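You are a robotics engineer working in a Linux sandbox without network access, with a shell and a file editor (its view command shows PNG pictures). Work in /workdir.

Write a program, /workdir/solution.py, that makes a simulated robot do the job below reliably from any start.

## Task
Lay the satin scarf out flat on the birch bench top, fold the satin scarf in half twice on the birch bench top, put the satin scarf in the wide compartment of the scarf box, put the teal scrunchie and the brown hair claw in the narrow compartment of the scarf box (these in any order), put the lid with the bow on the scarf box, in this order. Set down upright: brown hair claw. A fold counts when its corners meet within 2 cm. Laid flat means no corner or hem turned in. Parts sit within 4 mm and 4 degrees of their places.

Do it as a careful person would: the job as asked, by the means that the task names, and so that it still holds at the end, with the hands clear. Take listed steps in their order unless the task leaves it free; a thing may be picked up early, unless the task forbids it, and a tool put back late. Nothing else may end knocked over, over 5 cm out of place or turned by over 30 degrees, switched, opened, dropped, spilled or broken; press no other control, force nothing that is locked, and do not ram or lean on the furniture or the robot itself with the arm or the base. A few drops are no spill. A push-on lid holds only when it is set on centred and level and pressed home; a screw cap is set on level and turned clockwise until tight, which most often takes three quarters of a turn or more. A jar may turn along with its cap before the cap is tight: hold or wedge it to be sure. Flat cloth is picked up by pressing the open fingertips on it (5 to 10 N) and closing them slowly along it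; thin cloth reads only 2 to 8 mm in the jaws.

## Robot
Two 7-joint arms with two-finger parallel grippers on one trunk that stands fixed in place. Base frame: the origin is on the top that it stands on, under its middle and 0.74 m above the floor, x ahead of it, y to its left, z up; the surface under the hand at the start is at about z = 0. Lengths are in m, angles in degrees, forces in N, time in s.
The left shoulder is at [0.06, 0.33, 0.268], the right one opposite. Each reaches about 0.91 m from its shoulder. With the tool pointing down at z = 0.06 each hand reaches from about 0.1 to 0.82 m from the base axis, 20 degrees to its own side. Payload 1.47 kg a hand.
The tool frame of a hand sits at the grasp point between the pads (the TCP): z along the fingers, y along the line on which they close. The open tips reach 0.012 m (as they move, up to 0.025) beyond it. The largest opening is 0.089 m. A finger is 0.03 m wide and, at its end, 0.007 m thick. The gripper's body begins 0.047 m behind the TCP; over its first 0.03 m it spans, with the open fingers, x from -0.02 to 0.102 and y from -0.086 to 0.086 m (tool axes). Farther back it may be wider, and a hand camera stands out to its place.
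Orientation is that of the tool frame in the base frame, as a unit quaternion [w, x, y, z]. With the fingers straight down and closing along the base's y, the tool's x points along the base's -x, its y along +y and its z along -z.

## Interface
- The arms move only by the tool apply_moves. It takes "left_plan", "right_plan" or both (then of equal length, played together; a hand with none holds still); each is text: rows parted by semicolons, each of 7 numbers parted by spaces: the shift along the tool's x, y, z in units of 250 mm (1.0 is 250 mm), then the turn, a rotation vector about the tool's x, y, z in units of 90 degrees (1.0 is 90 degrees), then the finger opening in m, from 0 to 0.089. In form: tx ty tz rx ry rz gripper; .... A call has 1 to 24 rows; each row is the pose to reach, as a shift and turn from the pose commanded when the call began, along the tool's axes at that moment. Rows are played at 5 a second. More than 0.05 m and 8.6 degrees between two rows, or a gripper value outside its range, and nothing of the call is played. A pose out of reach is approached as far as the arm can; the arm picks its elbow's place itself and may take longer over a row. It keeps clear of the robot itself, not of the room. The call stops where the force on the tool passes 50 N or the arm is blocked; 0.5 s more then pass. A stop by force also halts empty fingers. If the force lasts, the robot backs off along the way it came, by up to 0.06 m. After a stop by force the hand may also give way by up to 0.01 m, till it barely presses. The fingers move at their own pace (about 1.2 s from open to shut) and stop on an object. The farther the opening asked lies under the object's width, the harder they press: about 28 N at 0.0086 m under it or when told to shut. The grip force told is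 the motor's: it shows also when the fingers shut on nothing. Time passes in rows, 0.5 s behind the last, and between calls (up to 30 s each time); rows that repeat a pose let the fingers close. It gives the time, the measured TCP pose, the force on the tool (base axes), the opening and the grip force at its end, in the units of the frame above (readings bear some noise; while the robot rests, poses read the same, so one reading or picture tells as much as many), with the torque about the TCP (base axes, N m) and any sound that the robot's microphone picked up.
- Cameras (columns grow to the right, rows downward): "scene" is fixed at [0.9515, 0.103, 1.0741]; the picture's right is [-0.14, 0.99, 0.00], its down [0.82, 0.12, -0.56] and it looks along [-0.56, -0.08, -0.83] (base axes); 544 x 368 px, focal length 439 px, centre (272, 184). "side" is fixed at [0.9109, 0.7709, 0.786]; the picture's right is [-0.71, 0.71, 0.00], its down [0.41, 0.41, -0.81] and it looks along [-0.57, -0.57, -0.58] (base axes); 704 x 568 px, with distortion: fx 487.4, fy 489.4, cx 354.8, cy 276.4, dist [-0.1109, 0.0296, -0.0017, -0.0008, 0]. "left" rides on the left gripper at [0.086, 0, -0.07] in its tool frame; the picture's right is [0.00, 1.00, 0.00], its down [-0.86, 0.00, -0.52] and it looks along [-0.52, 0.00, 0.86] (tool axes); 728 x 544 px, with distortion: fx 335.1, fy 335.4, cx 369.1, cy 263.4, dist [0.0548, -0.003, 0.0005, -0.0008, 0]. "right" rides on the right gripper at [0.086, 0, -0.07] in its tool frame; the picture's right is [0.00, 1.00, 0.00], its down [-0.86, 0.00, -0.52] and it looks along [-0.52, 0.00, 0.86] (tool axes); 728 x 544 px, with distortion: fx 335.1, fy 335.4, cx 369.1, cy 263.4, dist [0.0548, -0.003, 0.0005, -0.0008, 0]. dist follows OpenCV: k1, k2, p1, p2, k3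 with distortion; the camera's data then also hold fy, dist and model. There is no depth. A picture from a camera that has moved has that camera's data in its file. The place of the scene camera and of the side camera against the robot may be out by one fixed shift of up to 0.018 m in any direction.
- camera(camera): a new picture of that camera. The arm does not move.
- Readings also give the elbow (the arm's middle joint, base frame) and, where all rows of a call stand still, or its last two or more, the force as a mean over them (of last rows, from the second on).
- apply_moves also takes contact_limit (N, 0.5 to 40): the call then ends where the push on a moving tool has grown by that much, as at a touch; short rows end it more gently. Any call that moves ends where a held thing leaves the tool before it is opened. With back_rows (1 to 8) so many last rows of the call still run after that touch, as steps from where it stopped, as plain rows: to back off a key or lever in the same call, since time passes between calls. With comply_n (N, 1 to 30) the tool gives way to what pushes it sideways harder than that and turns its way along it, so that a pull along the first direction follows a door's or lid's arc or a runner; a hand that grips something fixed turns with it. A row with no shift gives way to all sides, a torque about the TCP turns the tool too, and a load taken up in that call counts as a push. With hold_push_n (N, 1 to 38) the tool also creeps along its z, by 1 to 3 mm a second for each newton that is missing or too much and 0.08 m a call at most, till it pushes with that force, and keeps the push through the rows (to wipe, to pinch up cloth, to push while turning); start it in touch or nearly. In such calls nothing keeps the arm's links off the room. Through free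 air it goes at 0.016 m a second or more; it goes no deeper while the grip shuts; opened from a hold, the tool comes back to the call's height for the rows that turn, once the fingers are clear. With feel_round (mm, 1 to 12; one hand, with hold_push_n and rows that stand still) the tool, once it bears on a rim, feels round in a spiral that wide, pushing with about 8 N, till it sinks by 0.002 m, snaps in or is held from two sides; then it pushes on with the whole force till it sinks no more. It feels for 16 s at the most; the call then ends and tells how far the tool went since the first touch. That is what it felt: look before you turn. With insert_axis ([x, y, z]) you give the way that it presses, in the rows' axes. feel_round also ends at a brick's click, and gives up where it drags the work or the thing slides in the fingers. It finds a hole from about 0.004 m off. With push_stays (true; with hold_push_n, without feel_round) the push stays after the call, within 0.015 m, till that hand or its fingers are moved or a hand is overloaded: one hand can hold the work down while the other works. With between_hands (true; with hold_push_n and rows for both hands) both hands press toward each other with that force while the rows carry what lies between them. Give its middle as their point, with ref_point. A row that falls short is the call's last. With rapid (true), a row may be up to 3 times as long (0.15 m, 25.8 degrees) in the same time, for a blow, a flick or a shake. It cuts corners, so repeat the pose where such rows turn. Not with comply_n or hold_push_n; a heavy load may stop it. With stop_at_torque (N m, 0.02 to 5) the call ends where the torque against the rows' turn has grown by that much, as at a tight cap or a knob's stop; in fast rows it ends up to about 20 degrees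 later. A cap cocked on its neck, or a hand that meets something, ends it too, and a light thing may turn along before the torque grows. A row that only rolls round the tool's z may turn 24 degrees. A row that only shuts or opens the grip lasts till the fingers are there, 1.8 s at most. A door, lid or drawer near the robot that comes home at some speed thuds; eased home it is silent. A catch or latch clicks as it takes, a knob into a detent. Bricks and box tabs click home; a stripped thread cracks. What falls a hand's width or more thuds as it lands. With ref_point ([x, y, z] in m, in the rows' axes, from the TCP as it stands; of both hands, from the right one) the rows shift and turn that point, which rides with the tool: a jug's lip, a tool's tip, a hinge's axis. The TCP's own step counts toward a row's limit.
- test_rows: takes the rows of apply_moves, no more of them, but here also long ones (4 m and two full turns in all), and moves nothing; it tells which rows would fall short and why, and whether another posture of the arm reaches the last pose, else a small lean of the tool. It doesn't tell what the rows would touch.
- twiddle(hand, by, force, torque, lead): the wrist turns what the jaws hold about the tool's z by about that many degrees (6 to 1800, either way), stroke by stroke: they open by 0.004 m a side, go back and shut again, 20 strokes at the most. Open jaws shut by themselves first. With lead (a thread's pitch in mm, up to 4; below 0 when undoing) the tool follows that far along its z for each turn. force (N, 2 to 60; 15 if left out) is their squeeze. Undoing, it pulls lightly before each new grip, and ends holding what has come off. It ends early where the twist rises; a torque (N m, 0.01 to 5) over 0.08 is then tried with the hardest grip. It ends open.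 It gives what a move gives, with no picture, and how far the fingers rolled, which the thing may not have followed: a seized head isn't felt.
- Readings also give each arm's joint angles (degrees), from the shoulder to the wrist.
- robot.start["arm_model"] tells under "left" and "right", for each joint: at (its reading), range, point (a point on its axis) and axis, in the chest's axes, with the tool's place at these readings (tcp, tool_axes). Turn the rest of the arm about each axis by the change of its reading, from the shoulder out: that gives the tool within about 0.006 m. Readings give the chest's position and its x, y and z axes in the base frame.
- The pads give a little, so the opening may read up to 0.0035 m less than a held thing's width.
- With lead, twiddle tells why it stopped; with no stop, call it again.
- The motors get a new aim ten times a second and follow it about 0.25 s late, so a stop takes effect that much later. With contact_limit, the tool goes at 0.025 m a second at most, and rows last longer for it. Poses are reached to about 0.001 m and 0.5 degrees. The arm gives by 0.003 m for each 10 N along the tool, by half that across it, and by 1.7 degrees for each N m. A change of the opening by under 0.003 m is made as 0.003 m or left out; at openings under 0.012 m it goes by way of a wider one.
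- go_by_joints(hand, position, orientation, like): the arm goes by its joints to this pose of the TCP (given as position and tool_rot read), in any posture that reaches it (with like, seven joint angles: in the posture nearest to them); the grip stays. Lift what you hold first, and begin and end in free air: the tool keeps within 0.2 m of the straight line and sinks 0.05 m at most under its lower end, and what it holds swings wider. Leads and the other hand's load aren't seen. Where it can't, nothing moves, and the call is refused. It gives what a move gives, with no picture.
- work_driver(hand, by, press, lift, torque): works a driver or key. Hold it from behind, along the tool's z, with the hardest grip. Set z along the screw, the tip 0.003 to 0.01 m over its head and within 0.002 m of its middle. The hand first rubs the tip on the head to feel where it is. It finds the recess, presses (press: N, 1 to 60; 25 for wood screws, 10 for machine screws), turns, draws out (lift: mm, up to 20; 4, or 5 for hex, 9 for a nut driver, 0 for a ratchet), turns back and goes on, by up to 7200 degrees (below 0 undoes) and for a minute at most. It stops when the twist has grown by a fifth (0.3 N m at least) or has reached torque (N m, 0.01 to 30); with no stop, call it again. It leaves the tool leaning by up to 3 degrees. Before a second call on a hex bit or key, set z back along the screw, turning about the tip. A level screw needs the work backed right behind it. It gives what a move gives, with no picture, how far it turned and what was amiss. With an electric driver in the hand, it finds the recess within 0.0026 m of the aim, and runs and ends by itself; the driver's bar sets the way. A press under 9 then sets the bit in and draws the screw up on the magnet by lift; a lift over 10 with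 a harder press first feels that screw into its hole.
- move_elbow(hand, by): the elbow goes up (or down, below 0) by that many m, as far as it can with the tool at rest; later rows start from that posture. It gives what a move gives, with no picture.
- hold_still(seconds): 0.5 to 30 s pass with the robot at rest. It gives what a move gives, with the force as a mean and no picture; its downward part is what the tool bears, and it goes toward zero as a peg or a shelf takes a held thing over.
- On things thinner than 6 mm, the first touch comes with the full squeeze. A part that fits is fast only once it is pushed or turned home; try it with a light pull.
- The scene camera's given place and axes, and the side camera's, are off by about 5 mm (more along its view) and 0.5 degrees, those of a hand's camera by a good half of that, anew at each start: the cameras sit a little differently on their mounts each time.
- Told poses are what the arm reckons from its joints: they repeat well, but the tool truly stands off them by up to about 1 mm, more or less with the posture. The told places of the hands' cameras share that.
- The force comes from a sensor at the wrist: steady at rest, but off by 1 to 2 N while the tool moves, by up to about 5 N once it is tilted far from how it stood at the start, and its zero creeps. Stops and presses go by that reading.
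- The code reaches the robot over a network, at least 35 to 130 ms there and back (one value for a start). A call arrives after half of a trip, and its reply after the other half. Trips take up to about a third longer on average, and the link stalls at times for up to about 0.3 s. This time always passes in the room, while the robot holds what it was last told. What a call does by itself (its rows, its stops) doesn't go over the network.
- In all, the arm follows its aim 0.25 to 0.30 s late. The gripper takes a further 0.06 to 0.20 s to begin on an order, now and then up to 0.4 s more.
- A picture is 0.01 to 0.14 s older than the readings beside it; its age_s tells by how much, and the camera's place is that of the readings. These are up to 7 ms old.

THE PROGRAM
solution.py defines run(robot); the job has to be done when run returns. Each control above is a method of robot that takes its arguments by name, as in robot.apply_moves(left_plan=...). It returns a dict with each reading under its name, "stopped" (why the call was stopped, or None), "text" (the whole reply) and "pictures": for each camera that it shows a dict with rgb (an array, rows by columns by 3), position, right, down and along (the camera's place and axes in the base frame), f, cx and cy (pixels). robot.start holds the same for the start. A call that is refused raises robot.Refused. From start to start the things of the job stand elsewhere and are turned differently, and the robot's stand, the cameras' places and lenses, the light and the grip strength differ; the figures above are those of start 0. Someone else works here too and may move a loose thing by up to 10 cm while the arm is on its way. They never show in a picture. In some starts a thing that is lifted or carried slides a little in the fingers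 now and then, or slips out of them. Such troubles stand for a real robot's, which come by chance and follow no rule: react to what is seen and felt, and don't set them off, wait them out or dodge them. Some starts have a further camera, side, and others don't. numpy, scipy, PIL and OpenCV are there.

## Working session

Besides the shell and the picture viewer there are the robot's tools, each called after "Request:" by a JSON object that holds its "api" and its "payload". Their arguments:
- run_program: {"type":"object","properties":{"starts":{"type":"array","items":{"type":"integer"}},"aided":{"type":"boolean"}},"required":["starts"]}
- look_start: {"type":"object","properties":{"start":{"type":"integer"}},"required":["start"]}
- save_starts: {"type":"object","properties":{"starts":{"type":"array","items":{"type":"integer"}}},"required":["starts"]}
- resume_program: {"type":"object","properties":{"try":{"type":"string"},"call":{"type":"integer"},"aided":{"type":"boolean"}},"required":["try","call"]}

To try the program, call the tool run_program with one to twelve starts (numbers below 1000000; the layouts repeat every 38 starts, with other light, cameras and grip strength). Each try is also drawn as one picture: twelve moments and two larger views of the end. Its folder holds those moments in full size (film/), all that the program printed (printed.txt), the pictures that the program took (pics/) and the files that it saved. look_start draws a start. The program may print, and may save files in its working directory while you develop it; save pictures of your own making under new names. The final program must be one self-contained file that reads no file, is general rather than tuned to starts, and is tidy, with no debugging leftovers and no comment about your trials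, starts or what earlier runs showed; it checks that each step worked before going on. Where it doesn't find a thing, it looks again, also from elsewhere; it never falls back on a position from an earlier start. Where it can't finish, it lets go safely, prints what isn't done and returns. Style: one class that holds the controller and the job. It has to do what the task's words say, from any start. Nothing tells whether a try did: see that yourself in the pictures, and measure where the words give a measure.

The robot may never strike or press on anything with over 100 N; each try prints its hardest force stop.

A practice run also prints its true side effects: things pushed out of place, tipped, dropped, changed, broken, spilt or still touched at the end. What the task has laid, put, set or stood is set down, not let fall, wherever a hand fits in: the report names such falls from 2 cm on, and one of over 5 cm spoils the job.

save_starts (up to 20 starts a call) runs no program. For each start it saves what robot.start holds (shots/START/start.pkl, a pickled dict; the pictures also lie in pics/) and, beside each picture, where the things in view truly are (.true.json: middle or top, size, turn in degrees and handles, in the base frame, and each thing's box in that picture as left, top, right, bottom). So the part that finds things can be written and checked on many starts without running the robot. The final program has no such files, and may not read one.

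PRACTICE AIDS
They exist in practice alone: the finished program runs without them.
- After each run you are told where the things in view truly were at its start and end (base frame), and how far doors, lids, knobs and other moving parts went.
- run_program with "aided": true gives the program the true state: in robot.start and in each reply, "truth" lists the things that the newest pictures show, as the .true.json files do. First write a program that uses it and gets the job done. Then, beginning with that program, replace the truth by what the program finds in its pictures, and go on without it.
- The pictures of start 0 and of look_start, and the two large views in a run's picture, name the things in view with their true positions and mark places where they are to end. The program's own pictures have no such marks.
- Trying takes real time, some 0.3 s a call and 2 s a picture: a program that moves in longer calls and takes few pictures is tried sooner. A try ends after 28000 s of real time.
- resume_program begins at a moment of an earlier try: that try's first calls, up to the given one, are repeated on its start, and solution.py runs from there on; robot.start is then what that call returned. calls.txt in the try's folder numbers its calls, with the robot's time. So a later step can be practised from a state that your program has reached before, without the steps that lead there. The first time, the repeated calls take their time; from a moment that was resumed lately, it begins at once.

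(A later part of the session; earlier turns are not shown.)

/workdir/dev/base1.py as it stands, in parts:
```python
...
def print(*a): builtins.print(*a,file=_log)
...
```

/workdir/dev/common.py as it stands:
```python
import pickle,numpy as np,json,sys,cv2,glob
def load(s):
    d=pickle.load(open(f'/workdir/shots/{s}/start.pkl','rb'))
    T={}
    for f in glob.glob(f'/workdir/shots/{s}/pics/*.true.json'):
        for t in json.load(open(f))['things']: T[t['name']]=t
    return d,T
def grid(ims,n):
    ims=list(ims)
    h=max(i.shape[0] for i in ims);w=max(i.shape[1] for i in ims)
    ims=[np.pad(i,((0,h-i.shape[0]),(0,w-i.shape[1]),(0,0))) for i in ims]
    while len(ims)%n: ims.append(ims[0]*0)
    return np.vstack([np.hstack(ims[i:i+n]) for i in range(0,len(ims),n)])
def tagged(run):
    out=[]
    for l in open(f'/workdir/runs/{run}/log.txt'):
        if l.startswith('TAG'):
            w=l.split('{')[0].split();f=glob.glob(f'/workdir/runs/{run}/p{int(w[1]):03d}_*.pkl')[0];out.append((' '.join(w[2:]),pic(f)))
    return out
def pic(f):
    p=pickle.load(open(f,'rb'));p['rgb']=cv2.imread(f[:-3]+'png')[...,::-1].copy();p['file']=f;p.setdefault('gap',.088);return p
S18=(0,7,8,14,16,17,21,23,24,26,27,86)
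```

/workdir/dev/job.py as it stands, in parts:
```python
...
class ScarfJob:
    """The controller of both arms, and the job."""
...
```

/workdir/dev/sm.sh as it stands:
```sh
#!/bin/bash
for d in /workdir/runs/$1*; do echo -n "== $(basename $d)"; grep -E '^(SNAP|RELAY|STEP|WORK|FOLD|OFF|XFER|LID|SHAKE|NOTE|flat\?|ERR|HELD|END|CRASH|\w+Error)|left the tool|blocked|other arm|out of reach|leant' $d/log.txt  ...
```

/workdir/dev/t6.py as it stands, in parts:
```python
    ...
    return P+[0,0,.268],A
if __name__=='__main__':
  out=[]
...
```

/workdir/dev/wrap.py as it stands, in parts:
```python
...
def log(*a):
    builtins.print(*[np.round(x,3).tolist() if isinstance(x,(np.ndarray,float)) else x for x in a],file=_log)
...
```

Request:
{"api": "run_program", "payload": {"starts": [456,457,459,460,462,465,504,505,507,509,512,513], "aided": true}}

```text
start 456: the program ran to its end; ended at 489 s after 308 calls; force stops 0; side effects: none; picture: runs/022_start456/film.png
truly, at the start (base frame, m): satin scarf middle [0.338, -0.007, 0.018], its own corners [[0.383, -0.082, 0.0], [0.427, 0.051, 0.0], [0.265, 0.127, 0.003], [0.215, -0.097, 0.0]], 30% lying open; birch bench top top [0.238, -0.03, 0.0], turned 90.0 degrees; wide compartment of the scarf box top [0.529, 0.207, 0.004], turned -81.0 degrees; teal scrunchie middle [0.19, 0.232, 0.014], its own corners [[0.167, 0.249, 0.015], [0.176, 0.206, 0.013], [0.216, 0.223, 0.013], [0.19, 0.261, 0.014]], 72% lying open; narrow compartment of the scarf box top [0.387, 0.185, 0.004], turned -81.0 degrees; brown hair claw middle [0.227, 0.157, 0.019], turned -56.0 degrees; scarf box middle [0.493, 0.201, 0.021], turned -81.0 degrees; scarf box lid middle [0.484, -0.344, 0.021], turned 102.0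 degrees; small dish middle [0.208, 0.194, 0.005], turned -64.0 degrees
truly, at the end (base frame, m): satin scarf middle [0.389, -0.108, 0.006], its own corners [[0.486, 0.04, 0.001], [0.303, -0.189, 0.001], [0.461, -0.147, 0.002], [0.448, -0.052, 0.0]], 36% lying open; birch bench top top [0.238, -0.03, 0.0], turned 90.0 degrees; wide compartment of the scarf box top [0.529, 0.207, 0.004], turned -81.0 degrees; teal scrunchie middle [0.199, 0.205, 0.014], its own corners [[0.176, 0.221, 0.015], [0.186, 0.178, 0.013], [0.226, 0.196, 0.013], [0.199, 0.234, 0.014]], 71% lying open; narrow compartment of the scarf box top [0.387, 0.185, 0.004], turned -81.0 degrees; brown hair claw middle [0.237, 0.13, 0.019], turned -55.0 degrees; scarf box middle [0.493, 0.201, 0.021], turned -81.0 degrees; scarf box lid middle [0.459, -0.52, 0.021], turned 90.0 degrees; red scrunchie middle [0.24, -0.464, 0.014], its own corners [[0.263, -0.48, 0.014], [0.26, -0.444, 0.013], [0.216, -0.446, 0.013], [0.217, -0.48, 0.014]], 71% lying open; small dish middle [0.218, 0.167, 0.005], turned -63.0 degrees; ribbon reel middle [0.15, -0.464, 0.015], turned 90.0 degrees; order tray middle [0.195, -0.505, 0.006], turned 90.0 degrees; pink hair claw middle [0.24, -0.546, 0.019], turned 90.0 degrees; hair pin tin middle [0.15, -0.546, 0.014], turned 90.0 degrees

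start 457: the program ran to its end; ended at 225 s after 139 calls; force stops 0; side effects: none; picture: runs/022_start457/film.png
truly, at the start (base frame, m): satin scarf middle [0.419, -0.043, 0.019], its own corners [[0.454, -0.123, 0.0], [0.501, 0.006, 0.0], [0.373, 0.08, 0.003], [0.281, -0.112, 0.0]], 27% lying open; birch bench top top [0.238, -0.03, 0.0], turned 90.0 degrees; wide compartment of the scarf box top [0.421, 0.249, 0.004], turned 99.0 degrees; teal scrunchie middle [0.223, 0.361, 0.014], its own corners [[0.21, 0.386, 0.015], [0.199, 0.344, 0.013], [0.243, 0.341, 0.013], [0.236, 0.387, 0.014]], 70% lying open; narrow compartment of the scarf box top [0.562, 0.271, 0.004], turned 99.0 degrees; brown hair claw middle [0.223, 0.277, 0.019], turned -82.0 degrees; scarf box middle [0.457, 0.255, 0.021], turned 99.0 degrees; scarf box lid middle [0.469, -0.346, 0.021], turned 2.0 degrees; small dish middle [0.223, 0.319, 0.005], turned -90.0 degrees
truly, at the end (base frame, m): satin scarf middle [0.406, -0.11, 0.002], its own corners [[0.591, -0.189, 0.002], [0.291, -0.15, 0.0], [0.23, -0.189, 0.002], [0.577, -0.182, 0.003]], 50% lying open; birch bench top top [0.238, -0.03, 0.0], turned 90.0 degrees; wide compartment of the scarf box top [0.421, 0.249, 0.004], turned 99.0 degrees; teal scrunchie middle [0.223, 0.361, 0.014], its own corners [[0.21, 0.386, 0.015], [0.199, 0.344, 0.013], [0.243, 0.341, 0.013], [0.236, 0.387, 0.014]], 70% lying open; narrow compartment of the scarf box top [0.562, 0.271, 0.004], turned 99.0 degrees; brown hair claw middle [0.223, 0.277, 0.019], turned -82.0 degrees; scarf box middle [0.457, 0.255, 0.021], turned 99.0 degrees; scarf box lid middle [0.46, -0.499, 0.021], turned 0.0 degrees; small dish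 middle [0.223, 0.319, 0.005], turned -90.0 degrees

start 459: the program ran to its end; ended at 523 s after 333 calls; force stops 0; side effects: none; picture: runs/022_start459/film.png
truly, at the start (base frame, m): satin scarf middle [0.363, -0.017, 0.021], its own corners [[0.391, -0.078, 0.0], [0.435, 0.042, 0.0], [0.256, 0.06, 0.001], [0.25, -0.114, 0.0]], 29% lying open; birch bench top top [0.238, -0.03, 0.0], turned 90.0 degrees; wide compartment of the scarf box top [0.46, 0.335, 0.004], turned 90.0 degrees; teal scrunchie middle [0.241, 0.27, 0.014], its own corners [[0.251, 0.296, 0.015], [0.213, 0.275, 0.013], [0.24, 0.241, 0.013], [0.269, 0.277, 0.014]], 71% lying open; narrow compartment of the scarf box top [0.603, 0.335, 0.004], turned 90.0 degrees; brown hair claw middle [0.18, 0.212, 0.019], turned -129.0 degrees; scarf box middle [0.497, 0.335, 0.021], turned 90.0 degrees; scarf box lid middle [0.477, -0.421, 0.021], turned -85.0 degrees
truly, at the end (base frame, m): satin scarf middle [0.452, 0.339, 0.008], its own corners [[0.519, 0.413, 0.008], [0.548, 0.433, 0.01], [0.552, 0.429, 0.007], [0.523, 0.414, 0.004]], 28% lying open; birch bench top top [0.238, -0.03, 0.0], turned 90.0 degrees; wide compartment of the scarf box top [0.46, 0.335, 0.004], turned 90.0 degrees; teal scrunchie middle [0.241, 0.27, 0.014], its own corners [[0.251, 0.296, 0.015], [0.213, 0.275, 0.013], [0.24, 0.241, 0.013], [0.269, 0.277, 0.014]], 71% lying open; narrow compartment of the scarf box top [0.603, 0.335, 0.004], turned 90.0 degrees; brown hair claw middle [0.18, 0.212, 0.019], turned -129.0 degrees; scarf box middle [0.497, 0.335, 0.021], turned 90.0 degrees; scarf box lid middle [0.477, -0.421, 0.021], turned -85.0 degrees; red scrunchie middle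 [0.24, -0.464, 0.014], its own corners [[0.263, -0.48, 0.014], [0.26, -0.444, 0.013], [0.216, -0.447, 0.013], [0.217, -0.48, 0.014]], 71% lying open; pink hair claw middle [0.24, -0.546, 0.019], turned 90.0 degrees; order tray middle [0.195, -0.505, 0.006], turned 90.0 degrees; ribbon reel middle [0.15, -0.464, 0.015], turned 90.0 degrees; hair pin tin middle [0.15, -0.546, 0.014], turned 90.0 degrees; small dish middle [0.21, 0.241, 0.005], turned -137.0 degrees

start 460: the program ran to its end; ended at 489 s after 315 calls; force stops 0; side effects: none; picture: runs/022_start460/film.png
truly, at the start (base frame, m): satin scarf middle [0.415, 0.036, 0.018], its own corners [[0.475, -0.038, 0.0], [0.49, 0.098, 0.0], [0.354, 0.153, 0.001], [0.258, -0.088, 0.0]], 41% lying open; birch bench top top [0.238, -0.03, 0.0], turned 90.0 degrees; wide compartment of the scarf box top [0.441, 0.25, 0.004], turned 81.0 degrees; teal scrunchie middle [0.235, 0.194, 0.014], its own corners [[0.258, 0.178, 0.015], [0.248, 0.221, 0.013], [0.208, 0.202, 0.013], [0.236, 0.165, 0.014]], 71% lying open; narrow compartment of the scarf box top [0.583, 0.228, 0.004], turned 81.0 degrees; brown hair claw middle [0.196, 0.268, 0.019], turned 126.0 degrees; scarf box middle [0.478, 0.244, 0.021], turned 81.0 degrees; scarf box lid middle [0.477, -0.319, 0.021], turned -159.0 degrees; small dish middle [0.215, 0.231, 0.005], turned 118.0 degrees
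truly, at the end (base frame, m): satin scarf middle [0.406, -0.119, 0.004], its own corners [[0.354, -0.237, 0.001], [0.32, -0.207, 0.0], [0.315, -0.191, 0.001], [0.327, -0.195, 0.005]], 29% lying open; birch bench top top [0.238, -0.03, 0.0], turned 90.0 degrees; wide compartment of the scarf box top [0.441, 0.25, 0.004], turned 81.0 degrees; teal scrunchie middle [0.235, 0.194, 0.014], its own corners [[0.258, 0.178, 0.015], [0.248, 0.221, 0.013], [0.208, 0.202, 0.013], [0.236, 0.165, 0.014]], 71% lying open; narrow compartment of the scarf box top [0.583, 0.228, 0.004], turned 81.0 degrees; brown hair claw middle [0.196, 0.268, 0.019], turned 126.0 degrees; scarf box middle [0.478, 0.244, 0.021], turned 81.0 degrees; scarf box lid middle [0.46, -0.501, 0.021], turned 180.0 degrees; small dish middle [0.215, 0.231, 0.005], turned 118.0 degrees; red scrunchie middle [0.24, -0.464, 0.014], its own corners [[0.263, -0.48, 0.014], [0.26, -0.444, 0.013], [0.216, -0.447, 0.013], [0.217, -0.48, 0.014]], 71% lying open

start 462: the program ran to its end; ended at 504 s after 335 calls; force stops 0; side effects: none; picture: runs/022_start462/film.png
truly, at the start (base frame, m): satin scarf middle [0.382, -0.043, 0.02], its own corners [[0.418, -0.114, 0.0], [0.442, 0.025, 0.0], [0.327, 0.11, 0.004], [0.228, -0.104, 0.0]], 32% lying open; birch bench top top [0.238, -0.03, 0.0], turned 90.0 degrees; wide compartment of the scarf box top [0.451, 0.248, 0.004], turned 94.0 degrees; teal scrunchie middle [0.216, 0.157, 0.014], its own corners [[0.22, 0.129, 0.015], [0.244, 0.166, 0.013], [0.203, 0.182, 0.013], [0.196, 0.136, 0.014]], 72% lying open; narrow compartment of the scarf box top [0.594, 0.257, 0.004], turned 94.0 degrees; brown hair claw middle [0.241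, 0.237, 0.019], turned 81.0 degrees; scarf box middle [0.488, 0.251, 0.021], turned 94.0 degrees; scarf box lid middle [0.474, -0.387, 0.021], turned -174.0 degrees; small dish middle [0.229, 0.197, 0.005], turned 73.0 degrees
truly, at the end (base frame, m): satin scarf middle [0.427, -0.08, 0.006], its own corners [[0.343, -0.176, 0.006], [0.345, -0.145, 0.0], [0.369, -0.106, 0.0], [0.299, -0.073, 0.002]], 30% lying open; birch bench top top [0.238, -0.03, 0.0], turned 90.0 degrees; wide compartment of the scarf box top [0.451, 0.248, 0.004], turned 94.0 degrees; teal scrunchie middle [0.216, 0.157, 0.014], its own corners [[0.22, 0.129, 0.015], [0.244, 0.166, 0.013], [0.203, 0.182, 0.013], [0.196, 0.136, 0.014]], 72% lying open; narrow compartment of the scarf box top [0.594, 0.257, 0.004], turned 94.0 degrees; brown hair claw middle [0.241, 0.237, 0.019], turned 81.0 degrees; scarf box middle [0.488, 0.251, 0.021], turned 94.0 degrees; scarf box lid middle [0.481, -0.5, 0.021], turned -180.0 degrees; small dish middle [0.229, 0.197, 0.005], turned 73.0 degrees; red scrunchie middle [0.24, -0.464, 0.014], its own corners [[0.263, -0.48, 0.014], [0.26, -0.444, 0.013], [0.216, -0.446, 0.013], [0.217, -0.48, 0.014]], 71% lying open

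start 465: the program ran to its end; ended at 538 s after 348 calls; force stops 0; side effects: none; picture: runs/022_start465/film.png
truly, at the start (base frame, m): satin scarf middle [0.381, -0.076, 0.019], its own corners [[0.419, -0.139, 0.0], [0.445, 0.002, 0.0], [0.285, 0.046, 0.004], [0.313, -0.186, 0.0]], 30% lying open; birch bench top top [0.238, -0.03, 0.0], turned 90.0 degrees; wide compartment of the scarf box top [0.443, 0.296, 0.004], turned 80.0 degrees; teal scrunchie middle [0.222, 0.204, 0.014], its own corners [[0.225, 0.176, 0.015], [0.25, 0.212, 0.013], [0.21, 0.23, 0.013], [0.201, 0.184, 0.014]], 71% lying open; narrow compartment of the scarf box top [0.585, 0.271, 0.004], turned 80.0 degrees; brown hair claw middle [0.251, 0.283, 0.019], turned 78.0 degrees; scarf box middle [0.48, 0.29, 0.021], turned 80.0 degrees; scarf box lid middle [0.488, -0.352, 0.021], turned 13.0 degrees; small dish middle [0.237, 0.244, 0.005], turned 70.0 degrees
truly, at the end (base frame, m): satin scarf middle [0.446, 0.301, 0.008], its own corners [[0.544, 0.367, 0.009], [0.561, 0.361, 0.009], [0.538, 0.366, 0.004], [0.541, 0.352, 0.004]], 27% lying open; birch bench top top [0.238, -0.03, 0.0], turned 90.0 degrees; wide compartment of the scarf box top [0.443, 0.296, 0.004], turned 80.0 degrees; teal scrunchie middle [0.222, 0.204, 0.014], its own corners [[0.225, 0.176, 0.015], [0.25, 0.212, 0.013], [0.21, 0.23, 0.013], [0.201, 0.184, 0.014]], 71% lying open; narrow compartment of the scarf box top [0.585, 0.271, 0.004], turned 80.0 degrees; brown hair claw middle [0.251, 0.283, 0.019], turned 78.0 degrees; scarf box middle [0.48, 0.29, 0.021], turned 80.0 degrees; scarf box lid middle [0.481, -0.459, 0.021], turned 0.0 degrees; red scrunchie middle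 [0.24, -0.464, 0.014], its own corners [[0.263, -0.48, 0.014], [0.26, -0.444, 0.013], [0.216, -0.447, 0.013], [0.217, -0.48, 0.014]], 71% lying open; pink hair claw middle [0.24, -0.546, 0.019], turned 90.0 degrees; order tray middle [0.195, -0.505, 0.006], turned 90.0 degrees; ribbon reel middle [0.15, -0.464, 0.015], turned 90.0 degrees; hair pin tin middle [0.15, -0.546, 0.014], turned 90.0 degrees; small dish middle [0.237, 0.244, 0.005], turned 70.0 degrees
truly, parts that move: teal postal box right front ear turns from 90 (shut) to 0 (open) degrees: -0 at the start, -0 to -0 on the way, -0 at the end; teal postal box right side turns from 90 (shut) to 0 (open) degrees: 0 at the start, 0 to 0 on the way, 0 at the end

start 504: the program ran to its end; ended at 544 s after 317 calls; force stops 1, the hardest at 52 N; side effects: none; picture: runs/022_start504/film.png
truly, at the start (base frame, m): satin scarf middle [0.338, -0.074, 0.018], its own corners [[0.413, -0.152, 0.0], [0.434, 0.006, 0.001], [0.229, -0.042, 0.0], [0.281, -0.208, 0.0]], 36% lying open; birch bench top top [0.238, -0.03, 0.0], turned 90.0 degrees; wide compartment of the scarf box top [0.454, 0.218, 0.004], turned 91.0 degrees; teal scrunchie middle [0.253, 0.177, 0.014], its own corners [[0.28, 0.173, 0.015], [0.252, 0.206, 0.013], [0.225, 0.172, 0.013], [0.266, 0.151, 0.014]], 70% lying open; narrow compartment of the scarf box top [0.597, 0.22, 0.004], turned 91.0 degrees; brown hair claw middle [0.183, 0.225, 0.019], turned 153.0 degrees; scarf box middle [0.491, 0.218, 0.021], turned 91.0 degrees; scarf box lid middle [0.478, -0.446, 0.021], turned -84.0 degrees; red scrunchie middle [0.24, -0.464, 0.014], its own corners [[0.263, -0.48, 0.014], [0.26, -0.444, 0.013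], [0.216, -0.446, 0.013], [0.217, -0.48, 0.014]], 71% lying open; pink hair claw middle [0.24, -0.546, 0.019], turned 90.0 degrees; order tray middle [0.195, -0.505, 0.006], turned 90.0 degrees; ribbon reel middle [0.15, -0.464, 0.015], turned 90.0 degrees; hair pin tin middle [0.15, -0.546, 0.014], turned 90.0 degrees; small dish middle [0.218, 0.201, 0.005], turned 145.0 degrees
truly, at the end (base frame, m): satin scarf middle [0.421, -0.158, 0.011], its own corners [[0.349, -0.195, 0.0], [0.334, -0.05, 0.005], [0.349, -0.054, 0.005], [0.362, -0.184, 0.001]], 26% lying open; birch bench top top [0.238, -0.03, 0.0], turned 90.0 degrees; wide compartment of the scarf box top [0.454, 0.218, 0.004], turned 91.0 degrees; teal scrunchie middle [0.253, 0.177, 0.014], its own corners [[0.28, 0.173, 0.015], [0.252, 0.206, 0.013], [0.225, 0.172, 0.013], [0.266, 0.151, 0.014]], 70% lying open; narrow compartment of the scarf box top [0.597, 0.22, 0.004], turned 91.0 degrees; brown hair claw middle [0.183, 0.225, 0.019], turned 153.0 degrees; scarf box middle [0.491, 0.218, 0.021], turned 91.0 degrees; scarf box lid middle [0.481, -0.48, 0.021], turned -90.0 degrees; small dish middle [0.218, 0.201, 0.005], turned 145.0 degrees; red scrunchie middle [0.24, -0.464, 0.014], its own corners [[0.263, -0.48, 0.014], [0.26, -0.444, 0.013], [0.216, -0.446, 0.013], [0.217, -0.48, 0.014]], 71% lying open; ribbon reel middle [0.15, -0.464, 0.015], turned 90.0 degrees; order tray middle [0.195, -0.505, 0.006], turned 90.0 degrees

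start 505: the program ran to its end; ended at 516 s after 332 calls; force stops 0; side effects: none; picture: runs/022_start505/film.png
truly, at the start (base frame, m): satin scarf middle [0.315, -0.034, 0.018], its own corners [[0.351, -0.116, 0.0], [0.41, 0.004, 0.0], [0.243, 0.04, 0.0], [0.183, -0.134, 0.0]], 32% lying open; birch bench top top [0.238, -0.03, 0.0], turned 90.0 degrees; wide compartment of the scarf box top [0.533, 0.393, 0.004], turned 6.0 degrees; teal scrunchie middle [0.275, 0.151, 0.014], its own corners [[0.287, 0.125, 0.015], [0.299, 0.167, 0.013], [0.256, 0.171, 0.013], [0.261, 0.125, 0.014]], 71% lying open; narrow compartment of the scarf box top [0.548, 0.25, 0.004], turned 6.0 degrees; brown hair claw middle [0.278, 0.235, 0.019], turned 96.0 degrees; scarf box middle [0.537, 0.356, 0.021], turned 6.0 degrees; scarf box lid middle [0.49, -0.434, 0.021], turned -12.0 degrees; small dish middle [0.276, 0.193, 0.005], turned 88.0 degrees
truly, at the end (base frame, m): satin scarf middle [0.532, 0.396, 0.007], its own corners [[0.625, 0.315, 0.006], [0.611, 0.317, 0.008], [0.619, 0.33, 0.004], [0.624, 0.314, 0.004]], 26% lying open; birch bench top top [0.238, -0.03, 0.0], turned 90.0 degrees; wide compartment of the scarf box top [0.533, 0.393, 0.004], turned 6.0 degrees; teal scrunchie middle [0.276, 0.15, 0.014], its own corners [[0.286, 0.124, 0.015], [0.301, 0.165, 0.013], [0.258, 0.171, 0.013], [0.261, 0.125, 0.014]], 73% lying open; narrow compartment of the scarf box top [0.548, 0.25, 0.004], turned 6.0 degrees; brown hair claw middle [0.278, 0.235, 0.019], turned 96.0 degrees; scarf box middle [0.537, 0.356, 0.021], turned 6.0 degrees; scarf box lid middle [0.48, -0.481, 0.021], turned -90.0 degrees; small dish middle [0.276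, 0.193, 0.005], turned 88.0 degrees; red scrunchie middle [0.24, -0.464, 0.014], its own corners [[0.263, -0.48, 0.014], [0.26, -0.444, 0.013], [0.216, -0.446, 0.013], [0.217, -0.48, 0.014]], 71% lying open; ribbon reel middle [0.15, -0.464, 0.015], turned 90.0 degrees

start 507: the program ran to its end; ended at 501 s after 304 calls; force stops 0; side effects: none; picture: runs/022_start507/film.png
truly, at the start (base frame, m): satin scarf middle [0.353, 0.025, 0.02], its own corners [[0.378, -0.062, 0.002], [0.437, 0.066, 0.001], [0.262, 0.099, 0.0], [0.222, -0.054, 0.004]], 31% lying open; birch bench top top [0.238, -0.03, 0.0], turned 90.0 degrees; wide compartment of the scarf box top [0.53, 0.27, 0.004], turned -179.0 degrees; teal scrunchie middle [0.247, 0.234, 0.014], its own corners [[0.219, 0.232, 0.015], [0.254, 0.205, 0.013], [0.274, 0.244, 0.013], [0.229, 0.256, 0.014]], 71% lying open; narrow compartment of the scarf box top [0.527, 0.414, 0.004], turned -179.0 degrees; brown hair claw middle [0.325, 0.2, 0.019], turned -15.0 degrees; scarf box middle [0.529, 0.307, 0.021], turned -179.0 degrees; scarf box lid middle [0.482, -0.307, 0.021], turned 27.0 degrees; small dish middle [0.286, 0.217, 0.005], turned -23.0 degrees
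truly, at the end (base frame, m): satin scarf middle [0.522, 0.276, 0.007], its own corners [[0.6, 0.349, 0.007], [0.61, 0.37, 0.004], [0.613, 0.364, 0.005], [0.589, 0.359, 0.004]], 28% lying open; birch bench top top [0.238, -0.03, 0.0], turned 90.0 degrees; wide compartment of the scarf box top [0.53, 0.27, 0.004], turned -179.0 degrees; teal scrunchie middle [0.247, 0.234, 0.014], its own corners [[0.219, 0.232, 0.015], [0.254, 0.205, 0.013], [0.274, 0.244, 0.013], [0.229, 0.256, 0.014]], 71% lying open; narrow compartment of the scarf box top [0.527, 0.414, 0.004], turned -179.0 degrees; brown hair claw middle [0.325, 0.2, 0.019], turned -15.0 degrees; scarf box middle [0.529, 0.307, 0.021], turned -179.0 degrees; scarf box lid middle [0.481, -0.46, 0.021], turned 0.0 degrees; red scrunchie middle [0.24, -0.464, 0.014], its own corners [[0.263, -0.48, 0.014], [0.26, -0.444, 0.013], [0.216, -0.446, 0.013], [0.217, -0.48, 0.014]], 71% lying open; pink hair claw middle [0.24, -0.546, 0.019], turned 90.0 degrees; order tray middle [0.195, -0.505, 0.006], turned 90.0 degrees; ribbon reel middle [0.15, -0.464, 0.015], turned 90.0 degrees; hair pin tin middle [0.15, -0.546, 0.014], turned 90.0 degrees; small dish middle [0.286, 0.217, 0.005], turned -23.0 degrees
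truly, parts that move: teal postal box right side turns from 90 (shut) to 0 (open) degrees: 0 at the start, 0 to 0 on the way, 0 at the end

start 509: the program ran to its end; ended at 426 s after 275 calls; force stops 0; side effects: none; picture: runs/022_start509/film.png
truly, at the start (base frame, m): satin scarf middle [0.432, -0.074, 0.019], its own corners [[0.488, -0.088, 0.0], [0.487, 0.016, 0.001], [0.311, -0.068, 0.0], [0.426, -0.213, 0.0]], 36% lying open; birch bench top top [0.238, -0.03, 0.0], turned 90.0 degrees; wide compartment of the scarf box top [0.446, 0.242, 0.004], turned 91.0 degrees; teal scrunchie middle [0.236, 0.225, 0.014], its own corners [[0.225, 0.251, 0.015], [0.211, 0.209, 0.013], [0.254, 0.203, 0.013], [0.251, 0.249, 0.014]], 73% lying open; narrow compartment of the scarf box top [0.59, 0.244, 0.004], turned 91.0 degrees; brown hair claw middle [0.229, 0.141, 0.019], turned -87.0 degrees; scarf box middle [0.483, 0.243, 0.021], turned 91.0 degrees; scarf box lid middle [0.469, -0.389, 0.021], turned 85.0 degrees; small dish middle [0.232, 0.183, 0.005], turned -95.0 degrees
truly, at the end (base frame, m): satin scarf middle [0.402, -0.124, 0.003], its own corners [[0.328, -0.297, 0.0], [0.373, -0.218, 0.0], [0.328, 0.06, 0.0], [0.323, 0.043, 0.006]], 49% lying open; birch bench top top [0.238, -0.03, 0.0], turned 90.0 degrees; wide compartment of the scarf box top [0.446, 0.242, 0.004], turned 91.0 degrees; teal scrunchie middle [0.236, 0.225, 0.014], its own corners [[0.225, 0.251, 0.015], [0.211, 0.209, 0.013], [0.254, 0.203, 0.013], [0.251, 0.249, 0.014]], 73% lying open; narrow compartment of the scarf box top [0.59, 0.244, 0.004], turned 91.0 degrees; brown hair claw middle [0.229, 0.141, 0.019], turned -87.0 degrees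; scarf box middle [0.483, 0.243, 0.021], turned 91.0 degrees; scarf box lid middle [0.481, -0.48, 0.021], turned 90.0 degrees; small dish middle [0.232, 0.183, 0.005], turned -95.0 degrees; pink hair claw middle [0.24, -0.546, 0.019], turned 90.0 degrees; order tray middle [0.195, -0.505, 0.006], turned 90.0 degrees; ribbon reel middle [0.15, -0.464, 0.015], turned 90.0 degrees

start 512: the program ran to its end; ended at 511 s after 326 calls; force stops 0; side effects: none; picture: runs/022_start512/film.png
truly, at the start (base frame, m): satin scarf middle [0.357, 0.028, 0.021], its own corners [[0.419, -0.055, 0.0], [0.436, 0.081, 0.0], [0.275, 0.072, 0.0], [0.185, -0.021, 0.004]], 27% lying open; birch bench top top [0.238, -0.03, 0.0], turned 90.0 degrees; wide compartment of the scarf box top [0.512, 0.232, 0.004], turned -94.0 degrees; teal scrunchie middle [0.209, 0.261, 0.014], its own corners [[0.186, 0.278, 0.015], [0.195, 0.235, 0.013], [0.235, 0.252, 0.013], [0.209, 0.29, 0.014]], 72% lying open; narrow compartment of the scarf box top [0.369, 0.241, 0.004], turned -94.0 degrees; brown hair claw middle [0.246, 0.186, 0.019], turned -56.0 degrees; scarf box middle [0.475, 0.234, 0.021], turned -94.0 degrees; scarf box lid middle [0.47, -0.458, 0.021], turned -158.0 degrees; red scrunchie middle [0.24, -0.464, 0.014], its own corners [[0.263, -0.48, 0.014], [0.26, -0.444, 0.013], [0.216, -0.447, 0.013], [0.217, -0.48, 0.014]], 71% lying open; pink hair claw middle [0.24, -0.546, 0.019], turned 90.0 degrees; order tray middle [0.195, -0.505, 0.006], turned 90.0 degrees; ribbon reel middle [0.15, -0.464, 0.015], turned 90.0 degrees; small dish middle [0.227, 0.223, 0.005], turned -64.0 degrees; hair pin tin middle [0.15, -0.546, 0.014], turned 90.0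 degrees
truly, at the end (base frame, m): satin scarf middle [0.4, -0.132, 0.005], its own corners [[0.274, -0.229, 0.0], [0.541, -0.216, 0.002], [0.544, -0.185, 0.001], [0.255, -0.186, 0.001]], 40% lying open; birch bench top top [0.238, -0.03, 0.0], turned 90.0 degrees; wide compartment of the scarf box top [0.512, 0.232, 0.004], turned -94.0 degrees; teal scrunchie middle [0.209, 0.261, 0.014], its own corners [[0.186, 0.278, 0.015], [0.195, 0.235, 0.013], [0.235, 0.252, 0.013], [0.209, 0.29, 0.014]], 72% lying open; narrow compartment of the scarf box top [0.369, 0.241, 0.004], turned -94.0 degrees; brown hair claw middle [0.246, 0.186, 0.019], turned -56.0 degrees; scarf box middle [0.475, 0.234, 0.021], turned -94.0 degrees; scarf box lid middle [0.479, -0.5, 0.021], turned -180.0 degrees; small dish middle [0.227, 0.223, 0.005], turned -64.0 degrees; red scrunchie middle [0.24, -0.464, 0.014], its own corners [[0.263, -0.48, 0.014], [0.26, -0.444, 0.013], [0.216, -0.447, 0.013], [0.217, -0.48, 0.014]], 71% lying open

start 513: the program ran to its end; ended at 535 s after 330 calls; force stops 0; side effects: none; picture: runs/022_start513/film.png
truly, at the start (base frame, m): satin scarf middle [0.321, -0.002, 0.017], its own corners [[0.407, -0.091, 0.002], [0.422, 0.046, 0.0], [0.202, 0.047, 0.0], [0.212, -0.162, 0.0]], 44% lying open; birch bench top top [0.238, -0.03, 0.0], turned 90.0 degrees; wide compartment of the scarf box top [0.525, 0.305, 0.004], turned -178.0 degrees; teal scrunchie middle [0.203, 0.326, 0.014], its own corners [[0.184, 0.346, 0.015], [0.185, 0.302, 0.013], [0.228, 0.312, 0.013], [0.208, 0.354, 0.014]], 73% lying open; narrow compartment of the scarf box top [0.52, 0.449, 0.004], turned -178.0 degrees; brown hair claw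 middle [0.228, 0.245, 0.019], turned -65.0 degrees; scarf box middle [0.524, 0.342, 0.021], turned -178.0 degrees; scarf box lid middle [0.482, -0.437, 0.021], turned -169.0 degrees; small dish middle [0.215, 0.285, 0.005], turned -73.0 degrees
truly, at the end (base frame, m): satin scarf middle [0.528, 0.313, 0.011], its own corners [[0.609, 0.393, 0.004], [0.592, 0.387, 0.008], [0.597, 0.403, 0.005], [0.6, 0.402, 0.005]], 23% lying open; birch bench top top [0.238, -0.03, 0.0], turned 90.0 degrees; wide compartment of the scarf box top [0.525, 0.305, 0.004], turned -178.0 degrees; teal scrunchie middle [0.203, 0.326, 0.014], its own corners [[0.184, 0.346, 0.015], [0.185, 0.302, 0.013], [0.228, 0.312, 0.013], [0.208, 0.354, 0.014]], 73% lying open; narrow compartment of the scarf box top [0.52, 0.449, 0.004], turned -178.0 degrees; brown hair claw middle [0.228, 0.245, 0.019], turned -65.0 degrees; scarf box middle [0.524, 0.342, 0.021], turned -178.0 degrees; scarf box lid middle [0.482, -0.437, 0.021], turned -169.0 degrees; red scrunchie middle [0.24, -0.464, 0.014], its own corners [[0.263, -0.48, 0.014], [0.26, -0.444, 0.013], [0.216, -0.446, 0.013], [0.217, -0.48, 0.014]], 71% lying open; pink hair claw middle [0.24, -0.546, 0.019], turned 90.0 degrees; order tray middle [0.195, -0.505, 0.006], turned 90.0 degrees; ribbon reel middle [0.15, -0.464, 0.015], turned 90.0 degrees; hair pin tin middle [0.15, -0.546, 0.014], turned 90.0 degrees; small dish middle [0.215, 0.285, 0.005], turned -73.0 degrees
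```

```bash
cd /workdir/dev; ./sm.sh 022 'out of reach, approached as far as the arm can: row 1( /|$)' | tr '\n' ' ' | sed 's/==/\n/g; s/RELAY/R/g'; echo; cat > t15.py <<'E'
from common import *
import re,job,types
from job import *
d,T=load(0);J=ScarfJob(types.SimpleNamespace(start=d))
TR=[]
for r in sorted(glob.glob('/workdir/runs/022*')):
    for l in open(r+'/log.txt'):
        m=re.match(r'TRIAL (\d+) \[(.*?)\] push (\d+) sw (\d) lean (\d) (\S+) (\S+) moved \[(.*?)\] uv (.*)',l)
        if not m: continue
        at,depth,bite,inset=map(int,m[2].split());p=pic(glob.glob(r+'/p%03d_*.pkl'%int(m[1]))[0]);uv=np.array(eval(m[9]))
        TR.append(dict(run=r[-3:],n=int(m[1]),at=at,depth=depth,bite=bite,inset=inset,push=int(m[3]),sw=int(m[4]),lean=int(m[5]),H=m[6],C=m[7],moved=list(map(int,m[8].split())),p=p,P=uv[:2],v=uv[2:]))
if __name__=='__main__':
    sel=[t for t in TR if eval(sys.argv[1],dict(t))];sel.sort(key=lambda t:(t['bite'],t['push'],t['inset'],t['lean'],t['sw']));ims=[]
    for t in sel:
        im=cv2.resize(t['p']['rgb'][190:440,240:500,::-1],(156,150),interpolation=cv2.INTER_AREA)
        cv2.putText(im,'%(run)s b%(bite)d p%(push)d i%(inset)d l%(lean)d s%(sw)d'%t,(1,10),0,.38,(0,0,200),1);cv2.putText(im,t['H'],(1,145),0,.45,(0,255,255),1);ims.append(im)
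    g=grid(ims,11);cv2.imwrite('m.png',g);print(len(TR),len(sel),g.shape)
E
python3 t15.py 'depth==0 and bite<60'
```

```text
 022_start456A.29 LOSTl#48 A.3 A.74 A.98   FOLD 1 t=164 1.5/28 1.9/5 35 R 1.9/4 1.5/28 [40 37] LOSTr#176 R 1.5/27 1.5/27 [44 12] NOTE skip 14.9 R 1.9/9 1.5/4 [16 32] LOSTl#287 R 1.9/12 2.5/7 [30 100] END t=489 wall=2997  
 022_start457A.27 A.95 A.97   FOLD 1 t=143 1.6/28 1.6/28 14 R 1.6/28 2.0/9 [13 72] END t=225 wall=1170  
 022_start459A.29 A.73 A.98   FOLD 1 t=124 1.5/28 1.5/28 9 R 2.0/28 2.0/10 [13 26] R 2.0/10 2.0/10 [19 30] R 2.0/10 2.0/5 [24 27] R 2.0/28 2.0/4 [24 57]   FOLD 2 .052 2.7/8 2.7/10 43   XFER 2.4/12 37 END t=523 wall=3039  
 022_start460A.41 A.94 A.98   FOLD 1 t=140 2.1/4 2.1/4 6 R 2.1/2 2.1/3 [9 9] R 2.1/24 2.1/7 [4 9] R 2.1/8 2.1/24 [19 18] R 2.1/24 2.1/5 [23 10]   FOLD 2 .052 2.9/6 2.9/4 60 END t=489 wall=2878  
 022_start462LOSTr#28 A.32 A.85 A.99   FOLD 1 t=162 2.0/20 2.0/19 9 R 2.0/6 2.0/5 [17 9] R 2.3/3 2.7/2 [9 15] R 2.0/7 2.7/4 [30 13] R 2.0/5 2.3/5 [15 34]   FOLD 2 .052 1.9/15 2.7/8 112 END t=504 wall=3046  
 022_start465A.29 A.65 A.98   FOLD 1 t=144 1.5/28 1.5/28 13 R 2.1/4 2.1/28 [19 15] R 2.1/4 2.1/6 [28 16] R 2.1/10 2.1/9 [26 35] R 2.1/4 2.1/3 [32 55]   FOLD 2 .052 2.7/13 2.4/5 49   XFER 2.1/28 24 END t=538 wall=3133  
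 022_start504A.36 A.82 A.92 A.97 A.99   FOLD 1 t=224 1.9/4 1.9/3 14 MEET#146 R 1.9/28 1.9/4 [10 26] R 1.9/6 8.3/28 [21 9] REACH#262 LOSTr#267 R 1.9/8 1.9/27 [16 29]   FOLD 2 .07 2.9/4 2.4/8 146 END t=544 wall=2990  
 022_start505A.32 A.89 A.98   FOLD 1 t=138 2.0/4 1.6/26 7 R 1.6/26 2.0/6 [23 8] R 2.3/5 2.0/26 [16 19] R 2.0/7 2.3/6 [27 16] R 2.3/5 2.3/7 [18 19]   FOLD 2 .07 2.9/12 2.9/7 37   XFER 3.6/4 17 END t=516 wall=3111  
 022_start507A.3 A.82 A.87 A.98   FOLD 1 t=186 2.0/7 1.6/28 12 R 2.0/8 2.0/28 [11 29] R 2.0/8 2.0/28 [32 30] R 2.8/4 2.0/4 [40 39]   FOLD 2 .07 2.8/28 2.8/28 36   XFER 4.0/7 25 END t=501 wall=2831  
 022_start509A.35 A.42 A.88 A.98   FOLD 1 t=184 1.4/22 1.4/22 10 R 1.4/21 2.2/5 [24 27] R 2.2/7 2.2/3 [18 23] R 2.2/8 1.4/22 [17 91] END t=426 wall=2472  
 022_start512A.27 A.62 A.96   FOLD 1 t=144 1.6/28 2.0/4 14 LOSTl#135 R 2.0/10 .0/11 [22 18] R 2.0/4 2.0/4 [22 5] R 2.0/9 1.6/28 [11 23] R 1.6/28 2.0/28 [18 49] LOSTl#322   FOLD 2 .07 3.6/6 .4/0 289 END t=511 wall=2960  
 022_start513A.44 A.92 A.99   FOLD 1 t=118 1.7/27 2.1/5 13 R 2.3/9 2.1/28 [14 20] R 2.1/4 2.1/8 [30 6] R 1.7/28 1.7/28 [45 8] R 2.1/28 2.3/4 [5 10]   FOLD 2 .07 3.2/28 3.2/12 18   XFER 2.1/28 18 END t=535 wall=3151  
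125 68 (1050, 1716, 3)
```

View /workdir/dev/m.png

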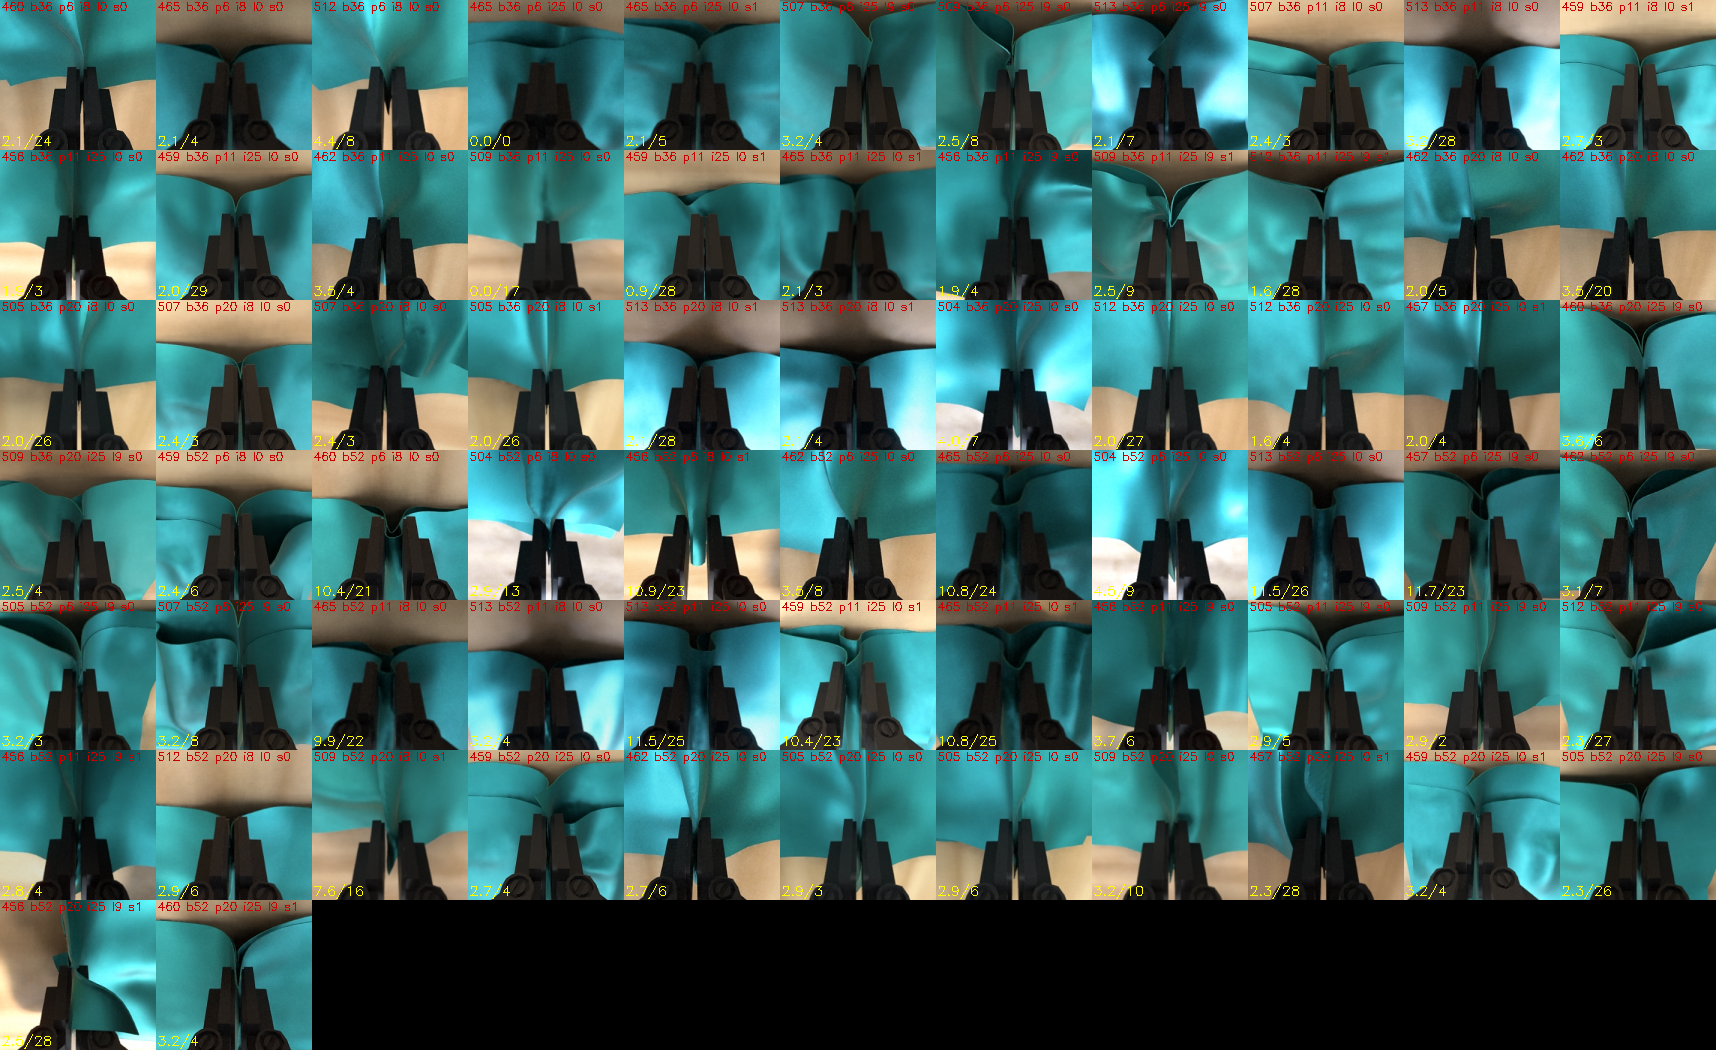

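```bash
cd /workdir/dev; python3 - <<'E'
from t15 import *
import itertools
TR.sort(key=lambda t:(t['depth'],t['bite'],t['push'],t['inset'],t['lean'],t['sw']))
for k,g in itertools.groupby(TR,key=lambda t:(t['depth'],t['bite'],t['push'])):
    print(k,' | '.join(('i%d%s%s %s %d:%d'%(t['inset'],'L'*(t['lean']>2),'S'*t['sw'],t['H'],t['moved'][0]-t['moved'][2],t['moved'][1]-t['moved'][3]) if not k[0] else t['H']) for t in g))
E
python3 t15.py 'depth>0 or bite>60'
```

```text
(0, 36, 6) i8 2.1/24 42:16 | i8 2.1/4 41:30 | i8 4.4/8 44:44 | i25 0.0/0 16:11 | i25S 2.1/5 41:25 | i25L 3.2/4 44:44 | i25L 2.5/8 64:54 | i25L 2.1/7 44:4
(0, 36, 11) i8 2.4/3 30:27 | i8 3.2/28 42:40 | i8S 2.7/3 41:40 | i25 1.9/3 39:20 | i25 2.0/29 39:39 | i25 3.5/4 41:41 | i25 0.0/17 9:8 | i25S 0.9/28 12:0 | i25S 2.1/3 44:12 | i25L 1.9/4 43:17 | i25LS 2.5/9 52:36 | i25LS 1.6/28 35:24
(0, 36, 20) i8 2.0/5 39:16 | i8 3.5/20 36:36 | i8 2.0/26 28:11 | i8 2.4/3 36:39 | i8 2.4/3 41:44 | i8S 2.0/26 35:34 | i8S 2.1/28 35:7 | i8S 2.1/4 35:21 | i25 4.0/7 51:48 | i25 2.0/27 28:-3 | i25 1.6/4 27:22 | i25S 2.0/4 30:27 | i25L 3.6/6 40:40 | i25L 2.5/4 25:24
(0, 52, 6) i8 2.4/6 47:46 | i8 10.4/21 44:37 | i8 2.9/13 35:38 | i8S 10.9/23 54:40 | i25 3.5/8 55:50 | i25 10.8/24 53:47 | i25 4.5/9 44:43 | i25 11.5/26 51:46 | i25L 11.7/23 43:42 | i25L 3.1/7 61:54 | i25L 3.2/3 54:54 | i25L 3.2/8 77:45
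(0, 52, 11) i8 9.9/22 33:26 | i8 3.2/4 51:52 | i25 11.5/25 45:44 | i25S 10.4/23 43:33 | i25S 10.8/25 48:34 | i25L 3.7/6 55:58 | i25L 2.9/5 56:60 | i25L 2.9/2 56:43 | i25L 2.3/27 61:55 | i25LS 2.8/4 64:46
(0, 52, 20) i8 2.9/6 40:34 | i8S 7.6/16 40:34 | i25 2.7/4 58:50 | i25 2.7/6 38:37 | i25 2.9/3 51:48 | i25 2.9/6 55:48 | i25 3.2/10 51:44 | i25S 2.3/28 75:46 | i25S 3.2/4 42:38 | i25L 2.3/26 50:40 | i25LS 2.5/28 74:40 | i25LS 3.2/4 71:60
(0, 70, 6) i8 2.5/8 72:63 | i8 2.5/12 55:66 | i8 2.9/11 65:56 | i8 2.4/28 73:64 | i8S 10.8/23 68:60 | i25 2.7/5 72:65 | i25 3.6/24 73:72 | i25 2.9/11 72:63 | i25L 2.9/8 77:72 | i25L 2.9/6 71:69 | i25L 2.8/5 76:65
(0, 70, 11) i8 8.4/24 66:67 | i8 2.4/28 64:63 | i8S 1.9/28 58:53 | i8S 3.2/4 78:72 | i25 2.9/4 70:67 | i25 2.7/5 68:70 | i25S 3.2/11 68:68 | i25L 2.7/3 71:71 | i25L 2.4/28 66:68
(0, 70, 20) i8 2.8/7 70:69 | i8 4.3/3 65:70 | i8 2.9/25 78:78 | i25 3.6/4 76:73 | i25 9.7/28 68:67 | i25S 2.4/28 24:23 | i25S 2.7/3 66:57 | i25S 2.7/28 64:56 | i25S 3.2/4 67:71 | i25S 3.2/5 81:87 | i25S 2.9/9 41:42 | i25L 2.8/4 73:62 | i25L 3.2/4 86:70 | i25L 2.7/28 67:69 | i25LS 2.7/8 86:74 | i25LS 2.9/12 86:72
(40, 52, 8) 2.3/9 | 10.5/25 | 2.3/12 | 2.0/28
(40, 52, 14) 2.4/5 | 2.9/8 | 2.1/24 | 2.5/24 | 3.1/20 | 3.5/20 | 4.7/6 | 2.0/11 | 8.5/28 | 2.3/6
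(43, 39, 8) 2.1/24 | 2.1/28 | 1.9/28 | 2.2/22 | 2.1/5
(43, 39, 14) 2.0/5 | 2.1/4
125 57 (900, 1716, 3)
```

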